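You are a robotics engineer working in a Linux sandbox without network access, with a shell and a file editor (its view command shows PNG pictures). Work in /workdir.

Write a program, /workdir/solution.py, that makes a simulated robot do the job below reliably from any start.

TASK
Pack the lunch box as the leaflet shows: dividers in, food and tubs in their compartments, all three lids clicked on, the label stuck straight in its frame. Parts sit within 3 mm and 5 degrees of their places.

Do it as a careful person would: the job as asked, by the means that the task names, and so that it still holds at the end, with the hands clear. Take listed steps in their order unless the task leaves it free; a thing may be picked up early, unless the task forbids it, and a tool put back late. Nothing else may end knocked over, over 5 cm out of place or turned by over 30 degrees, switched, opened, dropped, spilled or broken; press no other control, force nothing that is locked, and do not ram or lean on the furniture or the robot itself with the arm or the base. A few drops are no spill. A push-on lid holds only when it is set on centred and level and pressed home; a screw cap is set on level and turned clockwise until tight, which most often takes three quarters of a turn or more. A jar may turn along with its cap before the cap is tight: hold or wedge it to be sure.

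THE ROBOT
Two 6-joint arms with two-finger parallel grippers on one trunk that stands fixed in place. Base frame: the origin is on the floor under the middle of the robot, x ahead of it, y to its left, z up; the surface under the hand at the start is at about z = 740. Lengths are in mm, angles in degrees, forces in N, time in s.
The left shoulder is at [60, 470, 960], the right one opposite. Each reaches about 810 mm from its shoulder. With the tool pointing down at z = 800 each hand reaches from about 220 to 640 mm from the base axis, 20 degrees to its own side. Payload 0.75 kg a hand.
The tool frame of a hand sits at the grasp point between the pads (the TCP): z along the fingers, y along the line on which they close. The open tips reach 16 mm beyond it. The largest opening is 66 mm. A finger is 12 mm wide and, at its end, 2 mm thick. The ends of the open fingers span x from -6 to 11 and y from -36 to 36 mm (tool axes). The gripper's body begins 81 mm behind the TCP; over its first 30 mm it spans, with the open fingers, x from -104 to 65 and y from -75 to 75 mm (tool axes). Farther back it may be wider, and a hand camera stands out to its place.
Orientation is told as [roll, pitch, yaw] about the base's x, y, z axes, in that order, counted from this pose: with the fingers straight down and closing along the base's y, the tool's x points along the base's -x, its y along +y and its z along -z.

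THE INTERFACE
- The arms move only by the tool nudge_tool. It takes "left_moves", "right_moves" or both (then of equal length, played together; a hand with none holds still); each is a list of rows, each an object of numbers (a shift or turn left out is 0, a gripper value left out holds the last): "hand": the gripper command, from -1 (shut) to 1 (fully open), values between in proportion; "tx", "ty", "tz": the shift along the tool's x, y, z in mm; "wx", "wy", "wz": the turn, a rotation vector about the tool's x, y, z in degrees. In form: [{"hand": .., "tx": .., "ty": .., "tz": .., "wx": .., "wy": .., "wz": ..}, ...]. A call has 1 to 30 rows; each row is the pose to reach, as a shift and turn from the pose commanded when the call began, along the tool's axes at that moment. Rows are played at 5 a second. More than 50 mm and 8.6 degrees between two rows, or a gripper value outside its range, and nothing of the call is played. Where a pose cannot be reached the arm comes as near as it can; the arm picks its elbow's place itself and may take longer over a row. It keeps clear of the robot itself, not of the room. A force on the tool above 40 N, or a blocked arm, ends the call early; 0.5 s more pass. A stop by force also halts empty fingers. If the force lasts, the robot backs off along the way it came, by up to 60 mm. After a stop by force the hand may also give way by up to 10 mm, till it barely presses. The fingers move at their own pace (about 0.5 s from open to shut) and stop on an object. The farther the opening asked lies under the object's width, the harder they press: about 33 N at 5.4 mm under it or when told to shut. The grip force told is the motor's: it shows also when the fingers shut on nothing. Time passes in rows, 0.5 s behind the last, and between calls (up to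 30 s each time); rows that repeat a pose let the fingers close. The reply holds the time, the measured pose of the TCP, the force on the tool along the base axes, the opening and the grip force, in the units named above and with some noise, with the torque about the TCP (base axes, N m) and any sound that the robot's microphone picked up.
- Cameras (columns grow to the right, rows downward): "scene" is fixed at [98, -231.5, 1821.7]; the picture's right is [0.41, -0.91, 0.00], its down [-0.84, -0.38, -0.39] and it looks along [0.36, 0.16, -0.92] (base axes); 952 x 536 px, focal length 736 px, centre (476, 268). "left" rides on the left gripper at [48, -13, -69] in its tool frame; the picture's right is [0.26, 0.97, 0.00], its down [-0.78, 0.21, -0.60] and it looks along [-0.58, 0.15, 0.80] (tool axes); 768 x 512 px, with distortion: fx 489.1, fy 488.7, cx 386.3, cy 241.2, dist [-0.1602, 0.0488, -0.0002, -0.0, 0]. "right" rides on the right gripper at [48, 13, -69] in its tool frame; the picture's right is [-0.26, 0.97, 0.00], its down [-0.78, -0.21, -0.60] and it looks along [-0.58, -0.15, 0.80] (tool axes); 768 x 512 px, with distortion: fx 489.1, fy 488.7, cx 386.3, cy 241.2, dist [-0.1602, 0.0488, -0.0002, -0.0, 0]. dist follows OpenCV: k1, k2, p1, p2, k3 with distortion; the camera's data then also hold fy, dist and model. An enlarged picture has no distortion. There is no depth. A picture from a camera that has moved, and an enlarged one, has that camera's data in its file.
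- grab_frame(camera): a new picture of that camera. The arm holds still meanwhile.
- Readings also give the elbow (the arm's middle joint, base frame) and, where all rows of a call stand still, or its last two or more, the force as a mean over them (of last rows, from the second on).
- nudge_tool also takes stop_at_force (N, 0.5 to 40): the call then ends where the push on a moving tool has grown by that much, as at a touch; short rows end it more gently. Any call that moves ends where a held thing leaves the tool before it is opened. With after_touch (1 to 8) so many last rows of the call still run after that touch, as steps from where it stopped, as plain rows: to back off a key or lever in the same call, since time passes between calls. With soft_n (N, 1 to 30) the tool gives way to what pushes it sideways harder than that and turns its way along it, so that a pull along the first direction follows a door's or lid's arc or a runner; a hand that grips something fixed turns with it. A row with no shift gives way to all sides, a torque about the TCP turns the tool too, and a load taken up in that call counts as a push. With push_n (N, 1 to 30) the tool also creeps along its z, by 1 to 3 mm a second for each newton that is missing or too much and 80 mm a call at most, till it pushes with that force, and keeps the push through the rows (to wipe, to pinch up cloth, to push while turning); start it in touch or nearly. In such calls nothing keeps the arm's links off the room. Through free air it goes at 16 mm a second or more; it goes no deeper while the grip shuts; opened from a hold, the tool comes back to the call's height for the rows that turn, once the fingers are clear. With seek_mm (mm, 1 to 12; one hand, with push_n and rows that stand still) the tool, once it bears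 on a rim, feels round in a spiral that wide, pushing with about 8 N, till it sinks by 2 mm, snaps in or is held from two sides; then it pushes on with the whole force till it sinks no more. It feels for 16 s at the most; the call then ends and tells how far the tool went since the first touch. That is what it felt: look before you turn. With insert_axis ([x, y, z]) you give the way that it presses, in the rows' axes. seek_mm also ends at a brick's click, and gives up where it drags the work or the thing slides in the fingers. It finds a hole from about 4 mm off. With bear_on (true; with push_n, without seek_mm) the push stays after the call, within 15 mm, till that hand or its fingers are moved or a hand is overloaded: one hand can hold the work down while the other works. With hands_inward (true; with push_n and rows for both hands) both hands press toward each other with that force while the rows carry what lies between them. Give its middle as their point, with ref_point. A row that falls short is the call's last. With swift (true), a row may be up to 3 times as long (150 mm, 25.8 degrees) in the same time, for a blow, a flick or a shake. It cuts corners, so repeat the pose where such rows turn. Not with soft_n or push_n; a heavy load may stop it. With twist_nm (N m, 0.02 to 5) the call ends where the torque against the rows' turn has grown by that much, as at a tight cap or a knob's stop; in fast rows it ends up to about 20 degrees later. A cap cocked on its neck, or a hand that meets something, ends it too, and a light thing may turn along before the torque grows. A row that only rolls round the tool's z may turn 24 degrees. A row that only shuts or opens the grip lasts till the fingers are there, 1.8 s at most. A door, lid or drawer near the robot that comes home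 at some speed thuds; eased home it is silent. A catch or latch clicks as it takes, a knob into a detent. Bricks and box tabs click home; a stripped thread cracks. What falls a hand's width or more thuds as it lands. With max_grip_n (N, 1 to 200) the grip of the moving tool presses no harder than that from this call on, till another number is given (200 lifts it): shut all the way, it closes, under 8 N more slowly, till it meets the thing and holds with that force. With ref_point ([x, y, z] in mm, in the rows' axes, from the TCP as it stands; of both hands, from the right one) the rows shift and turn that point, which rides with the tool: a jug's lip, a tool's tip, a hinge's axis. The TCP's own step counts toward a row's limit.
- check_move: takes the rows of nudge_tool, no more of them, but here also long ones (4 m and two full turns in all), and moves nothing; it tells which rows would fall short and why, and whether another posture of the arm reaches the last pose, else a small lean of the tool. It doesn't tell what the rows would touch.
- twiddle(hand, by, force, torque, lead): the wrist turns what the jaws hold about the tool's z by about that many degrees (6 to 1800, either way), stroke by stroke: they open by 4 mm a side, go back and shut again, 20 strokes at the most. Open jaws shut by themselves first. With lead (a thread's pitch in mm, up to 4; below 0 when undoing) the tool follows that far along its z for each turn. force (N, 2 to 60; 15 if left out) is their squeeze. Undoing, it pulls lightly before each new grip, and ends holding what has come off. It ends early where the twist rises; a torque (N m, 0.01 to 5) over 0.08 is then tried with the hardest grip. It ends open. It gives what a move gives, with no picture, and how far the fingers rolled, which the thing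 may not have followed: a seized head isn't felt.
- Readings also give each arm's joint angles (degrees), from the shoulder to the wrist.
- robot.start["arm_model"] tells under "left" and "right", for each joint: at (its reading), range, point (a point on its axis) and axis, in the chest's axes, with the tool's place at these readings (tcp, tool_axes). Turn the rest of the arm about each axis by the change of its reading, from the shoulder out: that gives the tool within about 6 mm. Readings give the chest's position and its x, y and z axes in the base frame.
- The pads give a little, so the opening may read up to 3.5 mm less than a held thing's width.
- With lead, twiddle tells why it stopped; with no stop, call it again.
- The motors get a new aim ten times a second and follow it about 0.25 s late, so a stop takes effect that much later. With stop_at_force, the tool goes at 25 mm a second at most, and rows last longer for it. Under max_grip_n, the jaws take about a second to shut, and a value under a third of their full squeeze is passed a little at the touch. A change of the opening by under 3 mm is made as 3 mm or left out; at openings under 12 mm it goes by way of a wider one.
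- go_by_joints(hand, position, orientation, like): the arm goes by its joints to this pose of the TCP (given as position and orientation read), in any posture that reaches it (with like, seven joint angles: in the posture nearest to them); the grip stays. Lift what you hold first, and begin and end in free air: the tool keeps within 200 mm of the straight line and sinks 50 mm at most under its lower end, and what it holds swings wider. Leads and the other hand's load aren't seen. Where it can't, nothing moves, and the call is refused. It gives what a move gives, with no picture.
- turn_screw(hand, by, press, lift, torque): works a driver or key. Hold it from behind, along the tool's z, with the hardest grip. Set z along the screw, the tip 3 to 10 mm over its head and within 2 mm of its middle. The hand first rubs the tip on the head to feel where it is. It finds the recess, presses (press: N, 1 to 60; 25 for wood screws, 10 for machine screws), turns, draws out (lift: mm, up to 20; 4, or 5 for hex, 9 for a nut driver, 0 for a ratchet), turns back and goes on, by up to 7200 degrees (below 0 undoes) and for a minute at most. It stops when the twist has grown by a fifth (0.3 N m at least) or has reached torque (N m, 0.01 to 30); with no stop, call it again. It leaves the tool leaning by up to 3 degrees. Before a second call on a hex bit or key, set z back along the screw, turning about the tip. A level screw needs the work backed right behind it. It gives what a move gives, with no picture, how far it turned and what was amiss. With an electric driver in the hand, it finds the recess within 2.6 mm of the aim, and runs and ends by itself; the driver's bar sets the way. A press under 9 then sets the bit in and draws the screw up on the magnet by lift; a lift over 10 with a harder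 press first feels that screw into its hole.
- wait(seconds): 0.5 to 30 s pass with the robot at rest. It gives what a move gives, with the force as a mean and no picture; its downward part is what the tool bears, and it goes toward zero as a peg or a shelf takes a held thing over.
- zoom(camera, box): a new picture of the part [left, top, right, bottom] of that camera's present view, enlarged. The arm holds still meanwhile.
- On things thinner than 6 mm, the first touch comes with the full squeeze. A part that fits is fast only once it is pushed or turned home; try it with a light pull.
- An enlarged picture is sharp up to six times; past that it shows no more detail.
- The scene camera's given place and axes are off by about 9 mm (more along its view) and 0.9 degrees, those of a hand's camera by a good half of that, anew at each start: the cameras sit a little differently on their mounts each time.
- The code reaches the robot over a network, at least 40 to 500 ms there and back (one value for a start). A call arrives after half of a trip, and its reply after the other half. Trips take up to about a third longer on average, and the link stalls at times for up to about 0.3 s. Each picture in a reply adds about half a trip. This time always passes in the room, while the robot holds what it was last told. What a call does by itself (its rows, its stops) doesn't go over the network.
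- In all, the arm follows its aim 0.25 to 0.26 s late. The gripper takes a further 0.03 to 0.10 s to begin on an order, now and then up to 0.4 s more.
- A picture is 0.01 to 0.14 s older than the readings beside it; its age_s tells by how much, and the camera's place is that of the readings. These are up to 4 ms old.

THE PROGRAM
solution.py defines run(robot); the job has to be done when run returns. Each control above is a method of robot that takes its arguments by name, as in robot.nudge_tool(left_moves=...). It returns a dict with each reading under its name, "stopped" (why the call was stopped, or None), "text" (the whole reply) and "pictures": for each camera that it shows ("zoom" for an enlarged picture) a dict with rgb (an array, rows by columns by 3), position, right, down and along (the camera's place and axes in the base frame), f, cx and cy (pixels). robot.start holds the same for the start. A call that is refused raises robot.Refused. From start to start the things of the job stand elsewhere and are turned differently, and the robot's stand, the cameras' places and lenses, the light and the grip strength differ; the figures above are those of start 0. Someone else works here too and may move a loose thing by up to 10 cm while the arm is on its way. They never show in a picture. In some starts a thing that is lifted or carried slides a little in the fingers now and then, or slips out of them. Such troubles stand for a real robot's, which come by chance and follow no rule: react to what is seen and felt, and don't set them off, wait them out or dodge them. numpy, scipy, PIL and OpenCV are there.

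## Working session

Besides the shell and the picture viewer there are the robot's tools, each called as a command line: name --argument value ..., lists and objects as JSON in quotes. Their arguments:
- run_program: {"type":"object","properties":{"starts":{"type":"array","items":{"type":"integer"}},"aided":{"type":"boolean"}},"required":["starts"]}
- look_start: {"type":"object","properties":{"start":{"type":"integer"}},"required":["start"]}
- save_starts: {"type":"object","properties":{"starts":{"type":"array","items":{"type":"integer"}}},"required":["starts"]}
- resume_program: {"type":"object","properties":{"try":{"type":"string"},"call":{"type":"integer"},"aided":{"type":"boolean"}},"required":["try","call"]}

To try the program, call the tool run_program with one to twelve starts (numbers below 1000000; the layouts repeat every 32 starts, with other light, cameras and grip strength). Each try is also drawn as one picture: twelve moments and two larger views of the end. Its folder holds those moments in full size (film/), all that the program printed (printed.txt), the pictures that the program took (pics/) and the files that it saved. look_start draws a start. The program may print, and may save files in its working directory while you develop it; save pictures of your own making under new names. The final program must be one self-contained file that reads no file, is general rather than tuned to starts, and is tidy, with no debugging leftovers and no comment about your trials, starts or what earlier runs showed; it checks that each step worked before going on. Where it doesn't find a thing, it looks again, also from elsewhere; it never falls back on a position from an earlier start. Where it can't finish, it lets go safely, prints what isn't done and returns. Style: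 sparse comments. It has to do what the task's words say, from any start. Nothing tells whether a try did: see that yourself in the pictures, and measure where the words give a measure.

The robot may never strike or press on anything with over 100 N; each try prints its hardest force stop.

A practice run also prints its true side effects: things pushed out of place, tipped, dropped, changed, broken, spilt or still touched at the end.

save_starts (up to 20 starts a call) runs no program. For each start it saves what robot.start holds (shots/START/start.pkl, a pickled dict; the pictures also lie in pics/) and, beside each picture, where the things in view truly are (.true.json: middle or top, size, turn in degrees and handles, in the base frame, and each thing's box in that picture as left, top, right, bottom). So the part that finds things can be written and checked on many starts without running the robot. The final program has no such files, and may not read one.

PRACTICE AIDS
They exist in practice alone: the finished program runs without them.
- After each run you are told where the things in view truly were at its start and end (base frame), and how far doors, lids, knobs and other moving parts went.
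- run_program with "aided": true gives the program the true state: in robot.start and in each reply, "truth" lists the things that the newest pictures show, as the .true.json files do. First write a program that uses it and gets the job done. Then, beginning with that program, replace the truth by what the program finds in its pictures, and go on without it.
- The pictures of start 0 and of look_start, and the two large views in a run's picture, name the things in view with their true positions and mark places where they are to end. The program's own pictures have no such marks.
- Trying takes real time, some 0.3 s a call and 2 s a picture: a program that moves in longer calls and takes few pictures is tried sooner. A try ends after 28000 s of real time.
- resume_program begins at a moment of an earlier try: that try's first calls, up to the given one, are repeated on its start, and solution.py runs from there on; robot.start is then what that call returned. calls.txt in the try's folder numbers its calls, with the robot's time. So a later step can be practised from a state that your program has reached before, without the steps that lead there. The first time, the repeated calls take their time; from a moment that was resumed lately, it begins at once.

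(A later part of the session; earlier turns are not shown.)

```bash
cd /workdir && wc -l src/* && cat src/10_core.py src/20_arm.py
```

```text
   291 src/10_core.py
   252 src/20_arm.py
   226 src/30_calib.py
   301 src/40_things.py
   166 src/50_plan.py
   316 src/60_cell.py
   365 src/70_job.py
   313 src/80_lids.py
  2230 total
"""Packs the lunch box: dividers, food, tubs, three lids and the label."""
import copy
import functools
import itertools

import cv2
import numpy as np
from scipy.ndimage import gaussian_filter1d, map_coordinates, maximum_filter1d

TABLE = 740.0
UP = np.array([0.0, 0.0, 1.0])
DOWNWARD = np.diag([-1.0, 1.0, -1.0])


class Failed(Exception):
    pass


class Mishap(Failed):
    """A step went wrong in a way that a new look and a new try may mend."""


def unit(v):
    v = np.asarray(v, float)
    return v / (np.linalg.norm(v, axis=-1, keepdims=True) + 1e-12)


def norm(v):
    return float(np.linalg.norm(v))


def wrap(angle, period=360.0):
    return (angle + period / 2) % period - period / 2


def rot(vector):
    """Rotation matrix of a rotation vector in degrees."""
    return cv2.Rodrigues(np.radians(np.asarray(vector, float)))[0]


def rotvec(R):
    sine = np.array([R[2, 1] - R[1, 2], R[0, 2] - R[2, 0], R[1, 0] - R[0, 1]]) / 2
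    angle = np.arctan2(norm(sine), (np.trace(R) - 1) / 2)
    if angle > 3.0:
        return np.degrees(cv2.Rodrigues(np.ascontiguousarray(R))[0].ravel())
    return np.degrees(angle) * unit(sine)


def rx(angle):
    return rot([angle, 0, 0])


def ry(angle):
    return rot([0, angle, 0])


def rz(angle):
    return rot([0, 0, angle])


def bearing(v):
    return float(np.degrees(np.arctan2(v[1], v[0])))


def heading(angle):
    return np.array([np.cos(np.radians(angle)), np.sin(np.radians(angle)), 0.0])


class Pose:
    def __init__(self, p=(0, 0, 0), R=np.eye(3)):
        self.p, self.R = np.array(p, float), np.array(R, float)

    def __mul__(self, other):
        return Pose(self.p + self.R @ other.p, self.R @ other.R)

    def __call__(self, points):
        return np.asarray(points, float) @ self.R.T + self.p

    def inv(self):
        return Pose(-self.R.T @ self.p, self.R.T)

    def shifted(self, shift):
        return Pose(self.p + shift, self.R)

    def up(self, height):
        return self.shifted(UP * height)

    def nudged(self, x):
        """Shifted by x[:3] and turned about its own origin by x[3:], in the outer axes."""
        return Pose(self.p + x[:3], rot(x[3:6]) @ self.R)

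    def to(self, other):
        return np.r_[other.p - self.p, rotvec(other.R @ self.R.T)]

    def toward(self, other, part):
        return self.nudged(self.to(other) * part)

    @property
    def yaw(self):
        return bearing(self.R[:, 0])

    @property
    def tilt(self):
        return float(np.degrees(np.arccos(np.clip(self.R[2, 2], -1, 1))))


def standing(x, y, z, yaw=0.0):
    return Pose([x, y, z], rz(yaw))


def solve(residual, x, sigma, mean=None, scale=None, rounds=4):
    """Gauss-Newton with a Gaussian prior and, given a scale, Cauchy weights. Returns x and the data's information."""
    x = np.array(x, float)
    mean = np.zeros(len(x)) if mean is None else mean
    prior = 1 / np.asarray(sigma, float) ** 2
    for _ in range(rounds):
        r = residual(x)
        J = np.column_stack([(residual(x + step) - r) / 0.01 for step in 0.01 * np.eye(len(x))])
        dx = np.zeros(len(x))
        for _ in range(1 if scale is None else 4):
            w = np.ones(len(r)) if scale is None else 1 / (1 + ((r + J @ dx) / scale) ** 2)
            info = J.T @ (J * w[:, None])
            dx = -np.linalg.solve(info + np.diag(prior), J.T @ (w * r) + prior * (x - mean))
        x += dx
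        if np.abs(dx).max() < 0.02:
            break
    return x, info


# ---------------------------------------------------------------- pictures

def told_pose(picture):
    u, _, vt = np.linalg.svd(np.array([picture["right"], picture["down"], picture["along"]], float).T)
    return Pose(picture["position"], u @ vt)


class View:
    """A picture with the calibrated pose of its camera."""

    def __init__(self, picture, pose, white=(1, 1, 1)):
        self.pose, self.white = pose, np.array(white, float)
        self.rgb = picture["rgb"].astype(np.float32) / np.float32(white)
        self.f = np.array([picture["f"], picture.get("fy", picture["f"])], float)
        self.centre = np.array([picture["cx"], picture["cy"]], float)
        self.dist = np.array(picture.get("dist", np.zeros(5)), float)
        self.size = np.array(self.rgb.shape[1::-1])
        self.grey = self.rgb.mean(2)
        self.hidden = np.zeros(self.grey.shape, bool)
        self.brightness = self.table_brightness()

    def table_brightness(self):
        rgb = self.rgb[::4, ::4].reshape(-1, 3)
        level = rgb.mean(1)
        plain = (np.ptp(rgb, axis=1) < 0.15 * level) & (level > 0.5 * np.percentile(level, 85))
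        return float(np.percentile(level[plain], 40)) if plain.sum() > 50 else float(np.percentile(level, 70))

    def hide(self, points, margin=3):
        """Marks what a convex body covers."""
        ahead = (points - self.pose.p) @ self.pose.R[:, 2] > 5
        if ahead.sum() > 2:
            hull = cv2.convexHull(np.int32(np.clip(np.round(self.project(points[ahead])), -9000, 9000)))
            cv2.fillConvexPoly(self.hidden.view(np.uint8), hull, 1)
            cv2.polylines(self.hidden.view(np.uint8), [hull], True, 1, int(2 * margin) + 1)

    def warp(self, r2):
        return 1 + r2 * (self.dist[0] + r2 * (self.dist[1] + r2 * self.dist[4]))

    def project(self, points, pose=None):
        pose = pose or self.pose
        local = (np.asarray(points, float) - pose.p) @ pose.R
        xy = local[..., :2] / np.maximum(local[..., 2:], 1.0)
        return xy * self.warp(np.minimum((xy ** 2).sum(-1, keepdims=True), 2.0)) * self.f + self.centre

    def rays(self, uv):
        seen = xy = (np.asarray(uv, float) - self.centre) / self.f
        for _ in range(10):
            xy = seen / self.warp((xy ** 2).sum(-1, keepdims=True))
        return unit(np.concatenate([xy, np.ones_like(xy[..., :1])], -1) @ self.pose.R.T)

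    def on_level(self, uv, z):
        rays = self.rays(uv)
        return self.pose.p + rays * (z - self.pose.p[2]) / np.minimum(rays[..., 2:], -0.05)

    def sample(self, image, uv, outside=np.nan):
        return map_coordinates(image, [uv[..., 1], uv[..., 0]], order=1, cval=outside)

    def shows(self, points, margin=3):
        uv = self.project(points)
        inside = ((uv >= margin) & (uv < self.size - 1 - margin)).all(-1)
        col, row = np.moveaxis(np.clip(np.round(uv), 0, self.size - 1).astype(int), -1, 0)
        return inside & ~self.hidden[row, col]

    def pixels_per_mm(self, point):
        return self.f[0] / max((point - self.pose.p) @ self.pose.R[:, 2], 20.0)

    def ridges(self, width, point, rest=0.0):
        """A copy that shows what is brighter than its ground and, near a point, narrower than this, and a share of the rest."""
        view, size = copy.copy(self), 2 * int(width * self.pixels_per_mm(point) / 2) + 1
        smooth = cv2.GaussianBlur(self.rgb, (0, 0), 0.8) + 10
        ground = cv2.morphologyEx(smooth, cv2.MORPH_OPEN, cv2.getStructuringElement(cv2.MORPH_ELLIPSE, (size, size)))
        view.rgb, view.brightness = np.log(smooth / ground) + rest * np.log(ground), 0.3
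        view.grey = view.rgb.mean(2)
        return view

    def flat(self, image, centre, half, z, step):
        """The image as seen from above on the level z; rows run along x, columns along y."""
        xs, ys = (c + np.arange(-h, h + step / 2, step) for c, h in zip(centre, np.broadcast_to(half, 2)))
        grid = np.stack(np.broadcast_arrays(xs[:, None], ys[None], z), -1)
        blur = step * self.pixels_per_mm(grid[len(xs) // 2, len(ys) // 2]) / 2.5
        if blur > 0.6:
            image = cv2.GaussianBlur(image, (0, 0), blur)
        top = cv2.remap(image, self.project(grid).astype(np.float32), None, cv2.INTER_LINEAR,
                        borderMode=cv2.BORDER_REPLICATE)
        return top, self.shows(grid, 1), grid

    def edges(self, image, outline, reach, least, pose=None):
        """Where the image falls, going outward, within reach pixels of each point of an outline."""
        points, outward, along = outline
        uv = self.project(points, pose)
        tangent = unit(self.project(points + 0.3 * along, pose) - uv)
        normal = tangent[:, ::-1] * [1, -1]
        normal *= np.where(((self.project(points + 0.3 * outward, pose) - uv) * normal).sum(1) < 0, -1, 1)[:, None]
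        offsets = np.arange(-reach - 3, reach + 3.01, 0.5)
        line = uv[:, None] + offsets[None, :, None] * normal[:, None]
        profile = self.sample(image, line)
        unseen = np.isnan(profile) | (self.sample(self.hidden.view(np.uint8), line, 1) > 0)
        fall = -2 * gaussian_filter1d(np.nan_to_num(profile), 1.5, axis=1, order=1)
        unseen = maximum_filter1d(unseen, 11, axis=1)
        fall[unseen] = 0
        peak = (fall > np.roll(fall, 1, 1)) & (fall >= np.roll(fall, -1, 1)) & (np.abs(offsets) <= reach)
        best = np.clip((fall * peak * (1 - 0.5 * (offsets / (reach + 1)) ** 2)).argmax(1), 1, len(offsets) - 2)
        k = np.arange(len(best))
        a, b, c = fall[k, best - 1], fall[k, best], fall[k, best + 1]
        found = peak[k, best] & (b > least) & (a > 0) & (c > 0)
        offset = offsets[best] + np.clip(0.25 * (a - c) / np.minimum(a - 2 * b + c, -1e-9), -0.5, 0.5)
        return found, uv + offset[:, None] * normal, normal, ~unseen[:, len(offsets) // 2]


def segment(start, end, outward, step):
    start, end = np.array(start, float), np.array(end, float)
    n = max(2, int(norm(end - start) / step) + 1)
    return np.stack([np.linspace(start, end, n), np.tile(outward, (n, 1)), np.tile(unit(end - start), (n, 1))])


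def joined(parts):
    return np.concatenate(list(parts), 1)


def rectangle(a, b, z, corner, step):
    return joined([segment([corner - a, s * b, z], [a - corner, s * b, z], [0, s, 0], step) for s in (1, -1)]
                  + [segment([s * a, corner - b, z], [s * a, b - corner, z], [s, 0, 0], step) for s in (1, -1)])


def frame_marks(a, b, z, corner=2, step=2):
    """Both edges of a bright line round a rectangle."""
    inner = rectangle(a - 2.4, b - 2.4, z, corner, step)
    inner[1] *= -1
    return joined([rectangle(a, b, z, corner, step), inner])


def circle(radius, z, n=60):
    outward = np.array([heading(a) for a in np.arange(n) * 360 / n])
    return np.stack([outward * radius + UP * z, outward, np.cross(UP, outward)])


def placed(pose, outline):
    return np.stack([pose(outline[0]), outline[1] @ pose.R.T, outline[2] @ pose.R.T])


def fit_edges(parts, sigma, reaches, x=None, slack=0.6):
    """Fits parameters so that outlines meet the edges in pictures.

    Each part is (view, image, least step, outline as a function of the parameters). Returns the parameters,
    their information, how many points lie on an edge and how many are in sight.
    """
    x = np.zeros(len(sigma)) if x is None else x
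    info, hits, in_sight = np.zeros((len(x), len(x))), 0, 0
    for reach in reaches:
        marks = [view.edges(image, outline(x), reach, least) for view, image, least, outline in parts]
        scale = max(slack, reach / 5)

        def residual(y):
            return np.concatenate([((part[0].project(part[3](y)[0][ok]) - uv[ok]) * normal[ok]).sum(1)
                                   for part, (ok, uv, normal, _) in zip(parts, marks)]) / scale

        in_sight = sum(int(mark[3].sum()) for mark in marks)
        if sum(mark[0].sum() for mark in marks) < 4:
            return x, 0 * info, 0, in_sight
        x, info = solve(residual, x, sigma, scale=1.0, rounds=2)
        hits = int((np.abs(residual(x)) < 2).sum())
    return x, info, hits, in_sight


# ---------------------------------------------------------------- arms

JOINTS = [0, 1, 3, 4, 5, 6]
# Half the play that friction leaves between a joint and its command, in degrees.
PLAY = np.array([0.27, 0.7, 0.48, 0.08, 0.18, 0.38])
# The joints' stiffness in N m a degree.
STIFFNESS = np.array([0.75, 4.6, 4.0, 0.4, 0.65, 0.3])
READY = np.array([-15.0, -25.0, 113.0, 0.0, 92.0, 0.0])
ASIDE = READY - [40, 0, 0, 0, 0, 0]
OPENING = 66.0


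class Arm:
    """One arm. Poses are true ones unless called told; joint angles are as read."""

    def __init__(self, robot, side):
        self.robot, self.side = robot, side
        model = robot.start["arm_model"][side]
        points = np.array(model["point"], float)
        self.sense = 1 if model["axis"][0][2] > 0 else -1
        self.shoulder = points[1] + np.round(robot.start["chest position"])
        self.upper, self.fore = norm(points[3] - points[1]), norm(points[5] - points[3])
        self.hand = norm(model["tcp"] - points[5])
        elbow = points[3] - points[1]
        self.crook = np.degrees(np.arctan2(elbow @ heading(self.sense * model["at"][0]), elbow[2])) - model["at"][1]
        self.limits = np.array(model["range"], float)[JOINTS]
        self.offset = self.calibrated = np.zeros(6)
        self.base = Pose()
        self.snaps = 0
        self.read(robot.start)
        self.command = self.q.copy()
        self.told_mount = self.told(self.q).inv() * told_pose(robot.start["pictures"][side])
        self.mount = self.told_mount
        self.play = PLAY.copy()
        self.white = np.ones(3)
        self.gap = OPENING

    def told(self, q):
        swing = rz(self.sense * q[0])
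        fore = swing @ ry(q[1] + q[2])
        R = fore @ rz(self.sense * q[3]) @ ry(q[4]) @ rz(self.sense * q[5])
        upper = swing @ ry(q[1] + self.crook)
        return Pose(self.shoulder + self.upper * upper[:, 2] + self.fore * fore[:, 2] + self.hand * R[:, 2], R)

    def told_joints(self, pose, near):
        """The joint angles nearest to near, and by how far the wrist stays inside the arm's reach."""
        wrist = pose.p - self.hand * pose.R[:, 2] - self.shoulder
        span = norm(wrist)
        spare = self.upper + self.fore - span
        span = np.clip(span, 50, self.upper + self.fore - 0.01)
        lift = np.degrees(np.arccos((self.upper ** 2 + span ** 2 - self.fore ** 2) / (2 * self.upper * span)))
        bend = np.degrees(np.arccos((span ** 2 - self.upper ** 2 - self.fore ** 2) / (2 * self.upper * self.fore)))
        swing = bearing(wrist)
        shoulder = np.degrees(np.arctan2(norm(wrist[:2]), wrist[2])) - lift - self.crook
        elbow = bend + self.crook
        M = (rz(swing) @ ry(shoulder + elbow)).T @ pose.R
        options = []
        for s in (1, -1):
            roll = bearing(s * M[:2, 2])
            pitch = s * np.degrees(np.arccos(np.clip(M[2, 2], -1, 1)))
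            spin = bearing(((rz(roll) @ ry(pitch)).T @ M)[:, 0])
            options.append(np.array([self.sense * swing, shoulder, elbow, self.sense * roll, pitch, self.sense * spin]))
        return min(options, key=lambda q: abs(wrap(q[3] - near[3]))), spare

    def forward(self, q):
        return self.base * self.told(q + self.offset)

    def joints(self, pose, near=None, spare=8.0, margin=4.0):
        """Joint angles for a pose, or None where it is out of reach."""
        q, left = self.told_joints(self.base.inv() * pose, np.zeros(6) if near is None else near)
        q = q - self.offset
        inside = (q > self.limits[:, 0] + margin) & (q < self.limits[:, 1] - margin)
        return q if left >= spare and inside.all() else None

    def read(self, reply):
        roll, pitch, yaw = reply[self.side + "_orientation"]
        pose = Pose(reply[self.side + "_position"], rz(yaw) @ ry(pitch) @ rx(roll) @ DOWNWARD)
        angles = np.array(reply[self.side + "_joint angles"], float)[JOINTS]
        self.q = self.told_joints(pose, angles)[0] if abs(angles[4]) > 8 else angles
        self.width = reply[self.side + "_width"]
        self.force = np.array(reply[self.side + "_ft_force"], float)
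        self.snaps += "snap" in str(reply.get("heard"))
        self.reply = reply

    @property
    def pose(self):
        return self.forward(self.q)

    def play_at(self, q):
        """The shoulder's friction grows with its load."""
        wrist = self.upper * np.sin(np.radians(q[1] + self.crook)) + self.fore * np.sin(np.radians(q[1] + q[2]))
        return self.play * [1, 0.2 + 0.8 * abs(wrist) / 450, 1, 1, 1, 1]

    def send(self, commands, gap=None, **options):
        """Plays joint commands as rows. Returns whether all were played."""
        if gap is not None:
            self.gap = gap
        steps, last = [], self.command
        for command in commands:
            change = self.told(last).to(self.told(command))
            n = int(max(norm(change[:3]) / 45, norm(change[3:]) / 8)) + 1
            steps += [last + (command - last) * k / n for k in range(1, n + 1)]
            last = command
        over = next((k for k, q in enumerate(steps) if q[4] * self.command[4] < 0), None)
        if over is None:
            return self.play_rows(steps, gap, options)
        bent = [k for k, q in enumerate(steps) if abs(q[4]) > 8]
        before = max([k for k in bent if k < over], default=-1)
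        after = min([k for k in bent if k >= over], default=len(steps) - 1)
        return (self.play_rows(steps[:before + 1], gap, options) and self.flip_wrist(steps[before + 1:after + 1])
                and self.send(steps[after + 1:], gap, **options))

    def flip_wrist(self, steps):
        """Passes the stretched wrist, where rows don't say which way it shall bend."""
        q, pose = steps[-1], self.told(steps[-1])
        M = pose.R @ DOWNWARD
        angles = np.degrees([np.arctan2(M[2, 1], M[2, 2]), -np.arcsin(M[2, 0]), np.arctan2(M[1, 0], M[0, 0])])
        try:
            self.read(self.robot.go_by_joints(hand=self.side, position=pose.p.tolist(), orientation=angles.tolist(),
                                              like=np.insert(q, 2, 0.0).tolist()))
        except self.robot.Refused:
            self.play_rows(steps, None, {})
        done = not self.reply["stopped"] and np.abs(self.q - q).max() < 20
        self.command = q.copy() if done else self.q.copy()
        return done

    def play_rows(self, steps, gap, options):
        for first in range(0, len(steps), 30):
            base, rows = self.told(self.command).inv(), []
            for command in steps[first:first + 30]:
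                step = base * self.told(command)
                row = dict(zip(("tx", "ty", "tz", "wx", "wy", "wz"), map(float, np.r_[step.p, rotvec(step.R)])))
                rows.append(row if gap is None else dict(row, hand=float(np.clip(2 * gap / OPENING - 1, -1, 1))))
            reply = self.robot.nudge_tool(**{self.side + "_moves": rows}, **options)
            self.read(reply)
            if reply["stopped"] or "out of reach" in reply["text"]:
                self.command = self.q.copy()
                return False
            self.command = steps[first:first + 30][-1].copy()
        return True

    def track(self, path, gap=None, free=True, **options):
        """Follows joint angles, leading each joint by its play. In free air the lead is checked against the readings."""
        lead, last, commands = self.command - self.q, self.q, []
        lead = np.clip(lead, -self.play_at(last), self.play_at(last))
        for q in path:
            lead = lead + (np.sign(q - last) * self.play_at(q) - lead) * np.minimum(1, np.abs(q - last) / 0.06)
            commands.append(q + lead)
            last = q
        start = self.q
        done = self.send(commands, gap, **options)
        if done and free:
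            play, lag = self.play_at(self.q), self.command - self.q
            sliding = (np.abs(self.q - start) > 0.1) & (np.abs(lead) > 0.9 * play)
            self.command = self.q + np.where(sliding, (lag + lead) / 2, np.clip(lag, -1.2 * play, 1.2 * play))
        return done

    def line(self, goal, speed=120.0, near=None):
        """Joint angles along a straight line, from here or from the posture near, easing in and out."""
        path, near = [], self.q if near is None else near
        start = self.forward(near)
        change = start.to(goal)
        for part in eased(max(norm(change[:3]) / speed, norm(change[3:]) / (speed / 4))):
            near = self.joints(start.nudged(change * part), near, 0.5, 0.0)
            if near is None:
                raise Failed("the %s hand can't reach along a straight line" % self.side)
            path.append(near)
        return path

    def go(self, *goals, speed=120.0, gap=None, **options):
        path = []
        for goal in goals:
            path += self.line(goal, speed, path[-1] if path else None)
        return self.track(path, gap, **options)

    def arc(self, start, end, lift=0.0):
        """Joint angles along a way by the joints, on which the shoulder lifts by some degrees."""
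        seconds = max(norm(self.forward(start).p - self.forward(end).p) / 200, np.abs(end - start).max() / 38, lift / 8)
        hump = lift * np.array([0, -1, 0, 0, 1, 0])
        return [start + (end - start) * part + hump * np.sin(np.pi * min(part, 1)) ** 0.6 for part in eased(seconds)]

    def swing(self, q, gap=None):
        return self.track(self.arc(self.q, q), gap)

    def settle(self, goal, within=0.8, point=(0, 0, 0), height=1.2, turn=0.8, patience=10):
        """Corrects in free air until a point of the tool is where the goal has it; the demands ease with each try.

        Joints that have arrived are left in the middle of their play, where they keep still.
        """
        target = self.joints(goal, self.q, 0.5, 0.0)
        if target is None:
            raise Failed("the %s hand can't reach its place" % self.side)
        stuck = np.zeros(6)
        for k in range(patience + 9):
            start, play, at = self.q, self.play_at(self.q), self.pose(point)
            error, slack = goal(point) - at, 1 + 0.07 * k + 0.2 * max(0, k - patience)
            if max(norm(error[:2]) / within, abs(error[2]) / height, norm(self.pose.to(goal)[3:]) / turn) <= slack:
                return
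            J = np.column_stack([(self.forward(start + step)(point) - at) / 0.01 for step in 0.01 * np.eye(6)])
            miss = target - start
            miss[3:] *= np.abs(miss[3:]) > 0.6 * turn
            rest = error - J @ miss
            miss[:3] += np.linalg.solve(J[:, :3].T @ J[:, :3] + 2 * np.eye(3), J[:, :3].T @ rest)
            effect = np.linalg.norm(J * np.array([1 / within, 1 / within, 1 / height])[:, None], axis=0)
            sense = np.sign(miss) * (np.abs(miss) * np.maximum(effect, 1 / turn) > 0.4)
            lead = np.maximum(sense * (self.command - start) + 0.25 * play * (stuck == sense), 0.6 * play)
            self.send([start + 0.8 * miss * np.abs(sense) + sense * np.minimum(lead, 2.2 * play)])
            stuck = sense * (sense * (self.q - start) < 0.3 * np.abs(miss))

    def pressing(self, q, point, force):
        """The command under which a point of the tool, held up in the posture q, pushes straight down with this force."""
        lever = np.array([self.forward(q)(point)[2] - self.forward(q + step)(point)[2] for step in 0.01 * np.eye(6)])
        lever = np.degrees(lever / 0.01) / 1000
        return q + force * lever / STIFFNESS + self.play_at(q) * np.clip(lever / 0.03, -1, 1)

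    def feel_play(self):
        """Measures the joints' play by moving them to and fro."""
        home, lags = self.command.copy(), []
        for sense in (1, -1, 1):
            goal = home + sense * 2.0 * np.array([1, -1, 1, 1, -1, 1])
            self.send([self.command + (goal - self.command) * part for part in np.linspace(0.1, 1, 10)])
            lags.append(self.command - self.q)
        first = (lags[0] + lags[2]) / 2
        felt = np.abs(first - lags[1]) / 2 / (self.play_at(self.q) / self.play)
        self.play = np.clip(0.7 * felt + 0.3 * PLAY, 0.5 * PLAY, 1.8 * PLAY)
        self.command = self.command - (first + lags[1]) / 2

    def set_gap(self, gap, force=200.0):
        """Opens or shuts the fingers while the arm holds still."""
        self.send([self.command], gap, max_grip_n=force)
        return self.width

    def relax(self):
        self.send([self.q.copy()])

    def picture(self):
        picture = self.robot.grab_frame(camera=self.side)["pictures"][self.side]
        if abs(self.q[4]) > 8:
            self.q = self.told_joints(told_pose(picture) * self.told_mount.inv(), self.q)[0]
        return picture


def eased(seconds):
    """Parts of a way, one a row, for a move that would take this long at its top speed."""
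    if seconds <= 0.2:
        return np.array([1.0]) if seconds < 0.05 else np.array([0.7, 1.0])
    ramp = [0.3, 0.65] if seconds > 0.6 else [0.5]
    tail = [0.7, 0.42, 0.2, 0.07] if seconds > 0.6 else [0.5, 0.15]
    steps = np.array(ramp + [1.0] * max(0, int(np.ceil(5 * seconds - sum(ramp) - sum(tail)))) + tail)
    return np.cumsum(steps) / steps.sum()
```

```bash
cd /workdir && cat src/70_job.py
```

```text
# ---------------------------------------------------------------- pick and place

SKIRT = 8.5
SLIDING = np.array([3.0, 0.7, 2.0, 0.5, 3.0, 2.0])


def holds(arm, kind):
    return arm.gap == 0 and arm.width > max(0.5, kind.width - 8)


class Packer(Cell):
    def lookout(self, arm, tool, thing, gap):
        """A pose close above a grasp from which the hand's camera sees the thing."""
        points, solids = hand_points(gap), self.solids()
        for height in range(80 if thing.kind is BIG_LID else int(thing.kind.height - thing.kind.hold) + 22, 130, 6):
            for pose in (tool * Pose([14, 0, height / tool.R[2, 2]]), tool * Pose([0, 0, height / tool.R[2, 2]])):
                if clearance([pose], points, solids)[0] > 11 and arm.joints(pose, None, 2, 2) is not None:
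                    return pose
        return tool.up(CARRY - TABLE)

    def spot(self, arm, thing):
        """Corrects a loose thing's pose by the hand's camera; for a thing in the box, the arm's."""
        kind, before = thing.kind, thing.pose
        if thing.box and kind is not BIG_LID:
            self.trimmed_glance(arm)
            return
        view = self.glance(arm)
        if isinstance(kind, Divider):
            pose, fitting, visible = fit_pose(kind, thing.pose, [view], LYING * [0, 1, 1, 1, 1, 0.3] + 0.01, 6.0)
            seen = fitting > 0.6 and visible > 0.06
            thing.put(pose, thing.box)
        elif kind is TUB_LID:
            seen = kind.traced(view, before)
            thing.put(seen or before)
        else:
            seen = self.resight(view, thing, 14, 0)
        if not seen:
            thing.lose(before.p)
            raise Mishap("the %s isn't where it was" % kind.name)
        dbg("   spot", before.to(thing.pose)[[0, 1, 5]])

    def hide_others(self, view, thing):
        for solid in walls(self.box.pose, *BOX, 3):
            if (view.pose.p - solid.pose.p) @ unit((solid.pose.p - self.box.pose.p) * [1, 1, 0]) > 0:
                view.hide(solid.corners(), 2)
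        for other in self.things:
            if other.box and other is not thing and other.seat.p[2] + other.kind.height > thing.seat.p[2] + 10:
                view.hide(other.pose(other.kind.hull), 1.2 * view.pixels_per_mm(other.pose.p))

    def take(self, thing, plan):
        """Returns the thing's pose in tool axes."""
        arm, kind = plan.arm, thing.kind
        wide = max(plan.gap, 36 * (kind in (LONG, SHORT)))
        self.travel(arm, self.lookout(arm, thing.pose * plan.taking, thing, wide), gap=wide)
        self.spot(arm, thing)
        if wide > plan.gap:
            arm.set_gap(plan.gap)
        tool = thing.pose * plan.taking
        height = max(kind.height - kind.hold + 12, min(arm.pose.p[2] - tool.p[2], 45))
        above = tool * Pose([0, 0, height / tool.R[2, 2]])
        above = above if arm.joints(above, arm.q, 2, 2) is not None else tool.up(height)
        arm.go(above, speed=70)
        if plan.gap - grip_width(kind) < 12:
            arm.settle(above, 1.0, PAD, 2.5, 1.5)
        self.lower(arm, tool, 14 if thing.box else 45)
        arm.settle(tool, 1.0 if thing.box else 2.2 if kind.height > 35 else 1.5, PAD, 2.5 if kind.height > 35 else 1.5, 1.2, 3)
        width = arm.set_gap(0, kind.squeeze)
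        dbg("   grip", tool.to(arm.pose), "width %.1f force %.1f" % (width, arm.reply[arm.side + "_finger_force"]))
        if abs(width - kind.width) > 4.5 or width < 0.8:
            arm.set_gap(plan.gap)
            raise Mishap("the fingers missed the %s" % kind.name)
        held, ideal = arm.pose.inv() * thing.pose, plan.hanging.inv()
        ideal.p[[0, 2]] += (held(plan.taking(PAD)) - ideal(plan.taking(PAD)))[[0, 2]]
        return ideal

    def lower(self, arm, goal, step, lag=4.5):
        """Goes down in steps, so that whatever is in the way is only touched lightly."""
        way = arm.pose.p - goal.p
        way = way if norm(way[:2]) > 3.5 else UP * way[2]
        count = max(1, int(np.ceil((way[2] - 2) / step)))
        for left in range(count - 1, -1, -1):
            stage = goal.shifted(way * left / count)
            done = arm.go(stage, speed=45)
            dbg("      lower", stage.to(arm.pose), arm.force)
            if not done or arm.pose.p[2] - stage.p[2] > lag:
                raise Mishap("the %s hand met something on its way down" % arm.side)

    def withdraw(self, arm):
        """Draws the open fingers back along their own length."""
        back = arm.pose * Pose([0, 0, -26])
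        if arm.pose.p[2] < CARRY + 10 and arm.pose.R[2, 2] > -0.995 and arm.joints(back, arm.q, 2, 2) is not None:
            arm.go(back, speed=50)

    def in_hand(self, arm, thing, held, views):
        if thing.kind in (LONG, SHORT):
            return self.pivoted(arm, thing.kind, held, views)
        sigma = SLIDING / thing.kind.rough ** np.array([0, 1, 0.5, 1, 1, 2])
        pose, fitting, visible = fit_pose(thing.kind.boxed, arm.pose * held, views, sigma, 7.0, arm.pose * Pose(PAD))
        dbg("   in hand", held.to(arm.pose.inv() * pose), "fit %.2f vis %.2f" % (fitting, visible), pose.p, "%.1f %.1f" % (pose.yaw, pose.tilt), truth_of("", pose.p))
        return arm.pose.inv() * pose if fitting > 0.35 and visible > 0.15 else held

    def pivoted(self, arm, kind, held, views):
        """Seen nearly edge-on, a divider shows no more than how far it has turned between the pads."""
        def turned_by(angle):
            return Pose(PAD, ry(angle)) * Pose(-PAD) * held

        fits = [fit_pose(kind, arm.pose * turned_by(angle), views, [1.5, 0.6, 1.5, 0.5, 4, 0.7], 3.0, arm.pose * Pose(PAD))
                for angle in (0, -5, 5, -10, 10, -15, 15, -20, 20)]
        pose, fitting, visible = max(fits, key=lambda fit: fit[1] * fit[2])
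        angle = held.to(arm.pose.inv() * pose)[4]
        dbg("   pivoted %.1f fit %.2f vis %.2f" % (angle, fitting, visible), truth_of("", pose.p))
        if fitting < 0.7 or visible < 0.15 or abs(angle) < 3:
            return held
        # An end that stands very high has lain on the wall, so it reaches farther than was thought.
        return turned_by(angle) * Pose([4 * np.sign(pose.R[2, 0]) * (abs(angle) > 8), 0, 0])

    def tool_for(self, kind, goal, held, plan):
        """The tool's pose that brings the held thing to its goal; round and soft things aren't set level anew."""
        tool = goal * held.inv()
        if kind.round or kind.rough > 1:
            R = (goal * plan.hanging).R
            R = R if kind.round else rz(goal.yaw - Pose(R=R @ held.R).yaw) @ R
            middle = UP * kind.height / 2
            # Let go from leaning fingers, a thing slides a little down the lower one.
            tool = Pose(goal(middle) - R @ held(middle) - 2.4 * R[2, 1] * R[:, 1] * [1, 1, 0], R)
        return tool

    def carry(self, thing, plan, held, seat):
        """Brings a gripped thing above its seat in the box or, with no seat, its spot on the table. Returns goal and held."""
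        arm, kind = plan.arm, thing.kind
        goal = self.box.pose * seat if seat else plan.end
        tool = self.tool_for(kind, goal, held, plan)
        change = arm.pose.to(tool)
        if seat and norm(change[:3]) < 15 and norm(change[3:]) < 14 and kind not in (LONG, SHORT, TUB_LID, BIG_LID):
            arm.go(arm.pose.up(3), tool.up(3), speed=20)
            return goal, held
        above = tool.up(CARRY - goal.p[2] if seat else 25)
        self.travel(arm, above, thing, held)
        if not holds(arm, kind):
            raise Mishap("the %s slipped out" % kind.name)
        if not seat:
            return goal, held
        views = [self.box_view()]
        # Under the big lid the rim shows too poorly for more than a check.
        if not self.resight_box(views[0], 12, 4, 0.55 if kind is BIG_LID else 0.78):
            self.track_box()
        if norm((self.box.pose * seat).p - goal.p) > 12:
            raise Mishap("the box has moved")
        if norm(arm.pose.p - above.p) > 40:
            self.travel(arm, above, thing, held)
            views = [self.box_view()]
        if kind is BIG_LID:
            views.append(self.glance(arm))
        elif kind in (LONG, SHORT):
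            views.append(self.trimmed_glance(arm, (arm.pose * held)(kind.hull)))
        else:
            views = [self.trimmed_glance(arm, (arm.pose * held)(kind.hull))]
            for other in self.things:
                if other.box and kind.marks is None:
                    views[0].hide(other.pose(other.kind.hull))
        return self.box.pose * seat, self.in_hand(arm, thing, held, views)

    def set_down(self, thing, plan, goal, held, boxed):
        arm, kind = plan.arm, thing.kind
        tool = self.tool_for(kind, goal, held, plan)
        middle = held(UP * kind.height / 2)
        if kind is BIG_LID:
            self.hook_on(arm, goal, held)
            arm.set_gap(30)
            return thing.put(goal, self.box)
        if kind in (LONG, SHORT):
            self.slot_in(arm, kind, goal, held)
        elif boxed and kind is TUB_LID:
            arm.go(tool.up(9), speed=50)
            arm.settle(tool.up(9), 0.5, middle, 1.2, 1.0)
        elif boxed and arm.pose.p[2] > tool.p[2] + 15:
            entry = tool.up(TABLE + BOX[2] + 3 - goal.p[2])
            arm.go(entry, speed=50)
            arm.settle(entry, 1.2, middle, 2.0, 1.2)
        if kind not in (LONG, SHORT):
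            self.lower(arm, tool.up(1.5), 16 if boxed else 30)
            arm.settle(tool.up(1.5), 0.7 if boxed else 2.5, middle, 1.2, 1.2, 6)
        dbg("   release", tool.to(arm.pose), arm.force)
        arm.set_gap(self.room_to_open(arm, thing, goal.p[2] if kind is not TUB_LID else TABLE))
        self.withdraw(arm)
        thing.put(goal, self.box if boxed else None)

    def slot_in(self, arm, kind, goal, held):
        """Dips one end of a divider between its guides, sets it against that wall, and then lets the other end in."""
        def tool(end, shift, first, second):
            slope = np.degrees(np.arcsin((second - first) / (2 * kind.half[0])))
            return goal * Pose([end * shift, 0, BOX[2] - FLOOR + (first + second) / 2], ry(end * slope)) * held.inv()

        def spare(end):
            q = arm.joints(tool(end, 5, -10, 9), arm.q, 0.5, 0.0)
            return -np.inf if q is None else min(np.abs(q - arm.limits.T).min(), abs(q[4]))

        end = max((1, -1), key=spare)
        arm.go(tool(end, -5, 7, 26), speed=50)
        arm.settle(tool(end, -5, 7, 26), 1.0, held([end * kind.half[0], 0, 0]), 2.0, 0.5, 6)
        for stage in ((-5, -10, 9), (4.5, -10, 9), (5, -11, -11)):
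            arm.go(tool(end, *stage), speed=20, free=False)
            dbg("      slot", end, tool(end, *stage).to(arm.pose), arm.force)
        seated = (goal * Pose([end * 3, 0, 0]) * held.inv())
        self.lower(arm, seated, 18, 7.5)
        arm.go(seated.up(-5), speed=20, free=False)

    def hook_on(self, arm, goal, held):
        """Hangs one corner of the big lid over the box, draws it against the walls and then lets the rest down."""
        far = -np.sign(held.inv().p[0])
        side = -np.sign(goal.inv()(arm.shoulder)[1])
        outward = np.array([far, side, 0.0])
        corner = outward * BOX + UP * SKIRT

        def tool(shift, height, lean):
            lid = goal * Pose(corner + shift * outward + height * UP, rot(lean * np.array([-5 * side, 3.5 * far, 0])))
            return lid * Pose(-corner) * held.inv()

        arm.go(tool(3, SKIRT + 5, 1), speed=40)
        arm.settle(tool(3, SKIRT + 5, 1), 1.2, held(corner), 1.5, 0.6)
        for stage in (tool(3, 1.5, 1), tool(-2.5, 1.5, 1), tool(-2.5, 0.5, 0.4), tool(-2, -1.5, 0)):
            arm.go(stage, speed=14, free=False)
            dbg("      hook", stage.to(arm.pose), arm.force, truth_of("cream"))

    def room_to_open(self, arm, thing, floor):
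        """The opening that leaves the fingers about as far from other things as from the one they let go."""
        solids = self.solids(thing) + [Solid(standing(0, 0, 0), 2000, 2000, floor - 1)]
        for play in (9, 7, 5.5, 4.5, 3.5):
            gap = min(OPENING, arm.width + 2 * play)
            if clearance([arm.pose], hand_points(round(gap)), solids)[0] > play / 2 - 1:
                break
        return gap

    def free_room(self, thing):
        """Points of the table, and how far each is from anything but this thing."""
        view = self.scene((400, 0), (210, 260))
        top, seen, grid = view.flat(view.rgb, (400, 0), (210, 260), TABLE, 2.0)
        level = top.mean(2)
        plain = seen & (np.ptp(top, axis=2) < 0.14 * level) & (np.abs(np.log(level / cv2.medianBlur(level, 5))) < 0.05)
        plain &= np.abs(np.log(level / view.brightness)) < 0.3
        plain[:3] = plain[-3:] = plain[:, :3] = plain[:, -3:] = False
        room = 2.0 * cv2.distanceTransform(cv2.medianBlur(plain.view(np.uint8), 3), cv2.DIST_L2, 5)
        for solid in self.solids(thing) + ([Solid(self.tray, *TRAY)] if self.tray else []):
            room = np.minimum(room, solid.distance(grid + 3 * UP))
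        return grid, room

    def relay(self, thing, goal):
        """The cost of going by way of a free spot of the table, and the plan to that spot."""
        kind, solids, best = thing.kind, self.solids(thing), None
        grid, room = self.free_room(thing)
        reach = np.array([np.linalg.norm((grid - arm.shoulder)[..., :2], axis=-1) for arm in self.arms])
        distances = [norm((thing.pose.p - arm.shoulder)[:2]) for arm in self.arms]
        # The best spots are in easy reach of both hands; a far thing may first have to be drawn nearer to one.
        wishes = [(np.abs(reach.max(0) - 560), False)] * 4
        if min(distances) > 640:
            wishes += [(np.abs(reach[np.argmin(distances)] - 590), True)] * 3
        cramped = 3 * np.maximum(kind.half[0] + 30 - room, 0) + 1e4 * (room < kind.half[1] + 7)
        for unease, nearer in wishes:
            index = np.unravel_index((unease + cramped).argmin(), room.shape)
            if cramped[index] >= 1e4 or best and best[0] < 8:
                break
            for yaw in (0,) if kind.round else (0, 45, 90, 135):
                spot = standing(*grid[index], yaw)
                if Solid(spot, *kind.half, 10, kind.corner).distance(grid[room < 1] + UP).min(initial=9) < 6:
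                    continue
                second = best_plan(self.arms, kind, spot, goal, solids, self.leaflet)
                rest = second.cost if second else 12 if nearer and unease[index] < 30 else None
                first = rest is not None and best_plan(self.arms, kind, thing.pose, spot, solids, self.leaflet)
                if first and (not best or first.cost + rest < best[0]):
                    best = (first.cost + rest, first)
            cramped[np.linalg.norm(grid - grid[index], axis=-1) < 30] = 2e4
        return best

    def move(self, thing, aside=False):
        """One pick and place toward the thing's place, or to a spot aside. Returns whether it went to its place."""
        kind, goal = thing.kind, self.box.pose * thing.place
        plan = not aside and best_plan(self.arms, kind, thing.pose, goal, self.solids(thing), self.leaflet,
                                       (4, 2.5, 1) if thing.box and kind is not BIG_LID else (7, 4.5),
                                       (lambda arm, q: 10 * self.covering(arm, q)) if kind is BIG_LID else None)
        boxed = True
        if (not plan or plan.cost > 12 and not thing.box) and kind not in (LONG, SHORT, BIG_LID):
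            relay = self.relay(thing, goal)
            if relay and (not plan or relay[0] + 6 < plan.cost):
                plan, boxed = relay[1], False
        if not plan:
            raise Failed("the %s can't be brought to its place" % kind.name)
        dbg(thing.kind.name, plan.arm.side, "boxed" if boxed else "relay", "cost %.1f lean %.0f" % (plan.cost, 180 - plan.taking.tilt), plan.end.p, plan.arm.joints(thing.pose * plan.taking), plan.arm.joints(plan.end * plan.hanging))
        held = self.take(thing, plan)
        self.deliver(thing, plan, held, boxed)
        self.park(plan.arm)
        return boxed

    def deliver(self, thing, plan, held, boxed):
        arm, seat = plan.arm, self.box.pose.inv() * plan.end if boxed else None
        thing.lose()
        for _ in range(5):
            try:
                goal, held = self.carry(thing, plan, held, seat)
                return self.set_down(thing, plan, goal, held, boxed)
            except Mishap as mishap:
                dbg("   mishap", mishap)
                if not holds(arm, thing.kind):
                    thing.lose(arm.pose.p)
                    raise
        raise Failed("the %s doesn't go into its place" % thing.kind.name)

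    def fetch(self, thing, aside=False):
        """Goes on until a thing has been set down at its place, or aside."""
        while True:
            checkpoint(self)
            thing.tries += 1
            if thing.tries > 12:
                raise Failed("the %s isn't in its place" % thing.kind.name)
            try:
                if not thing.pose:
                    self.find(thing)
                if not thing.box:
                    self.update(thing)
                if self.move(thing, aside) or aside:
                    return
            except Mishap as mishap:
                dbg("   mishap", mishap)
                for arm in self.arms:
                    if arm.gap:
                        self.withdraw(arm)
                    self.park(arm)
                self.inspect()

    def inspect(self):
        """Measures where the things in the box lie."""
        view = self.track_box()
        blocked = view.hidden.copy()
        for thing in self.things:
            view.hidden = blocked.copy()
            if thing.slotted:
                pose, fitting, _ = fit_pose(thing.kind, self.box.pose * thing.place, [view], LYING * [0, 0.1, 1, 1, 1, 0.01] + 0.01, 1.5)
                thing.put(pose if fitting > 0.7 else thing.pose, self.box)
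                dbg("   lies", thing.kind.name, "%.2f" % fitting, thing.place.to(thing.seat)[[0, 1]], true_seat(thing))
            elif thing.box:
                self.hide_others(view, thing)
                seen = self.resight(view, thing, 8, 2 if thing.kind.half[0] > 50 else 12)
                dbg("   lies", thing.kind.name, seen, thing.place.to(thing.seat)[[0, 1]], "%.1f" % wrap(thing.seat.yaw - thing.place.yaw, 180), true_seat(thing))
                if not seen and self.shown(view, thing):
                    thing.lose()

    def shown(self, view, thing):
        return view.shows(thing.pose(thing.look.outline(thing.pose, view.pose.p)[0])).mean() > 0.4

    def pack(self, things):
        """Moves the things in their order until all lie in their places."""
        while True:
            amiss = [thing for thing in things if thing.miss()[0] > thing.limit or thing.miss()[1] > 4]
            for thing in things:
                thing.limit = thing.limit if thing in amiss else max(thing.limit, 2.85)
            if not amiss:
                return
            thing, middle_bite = amiss[0], self.of_kind(BITE)[-1]
            if thing.kind is BITE and thing is not middle_bite and middle_bite.box:
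                self.fetch(middle_bite, aside=True)
            thing.placings += bool(thing.box)
            thing.limit = 2.3 + 0.2 * thing.placings
            self.fetch(thing)
            self.inspect()
```

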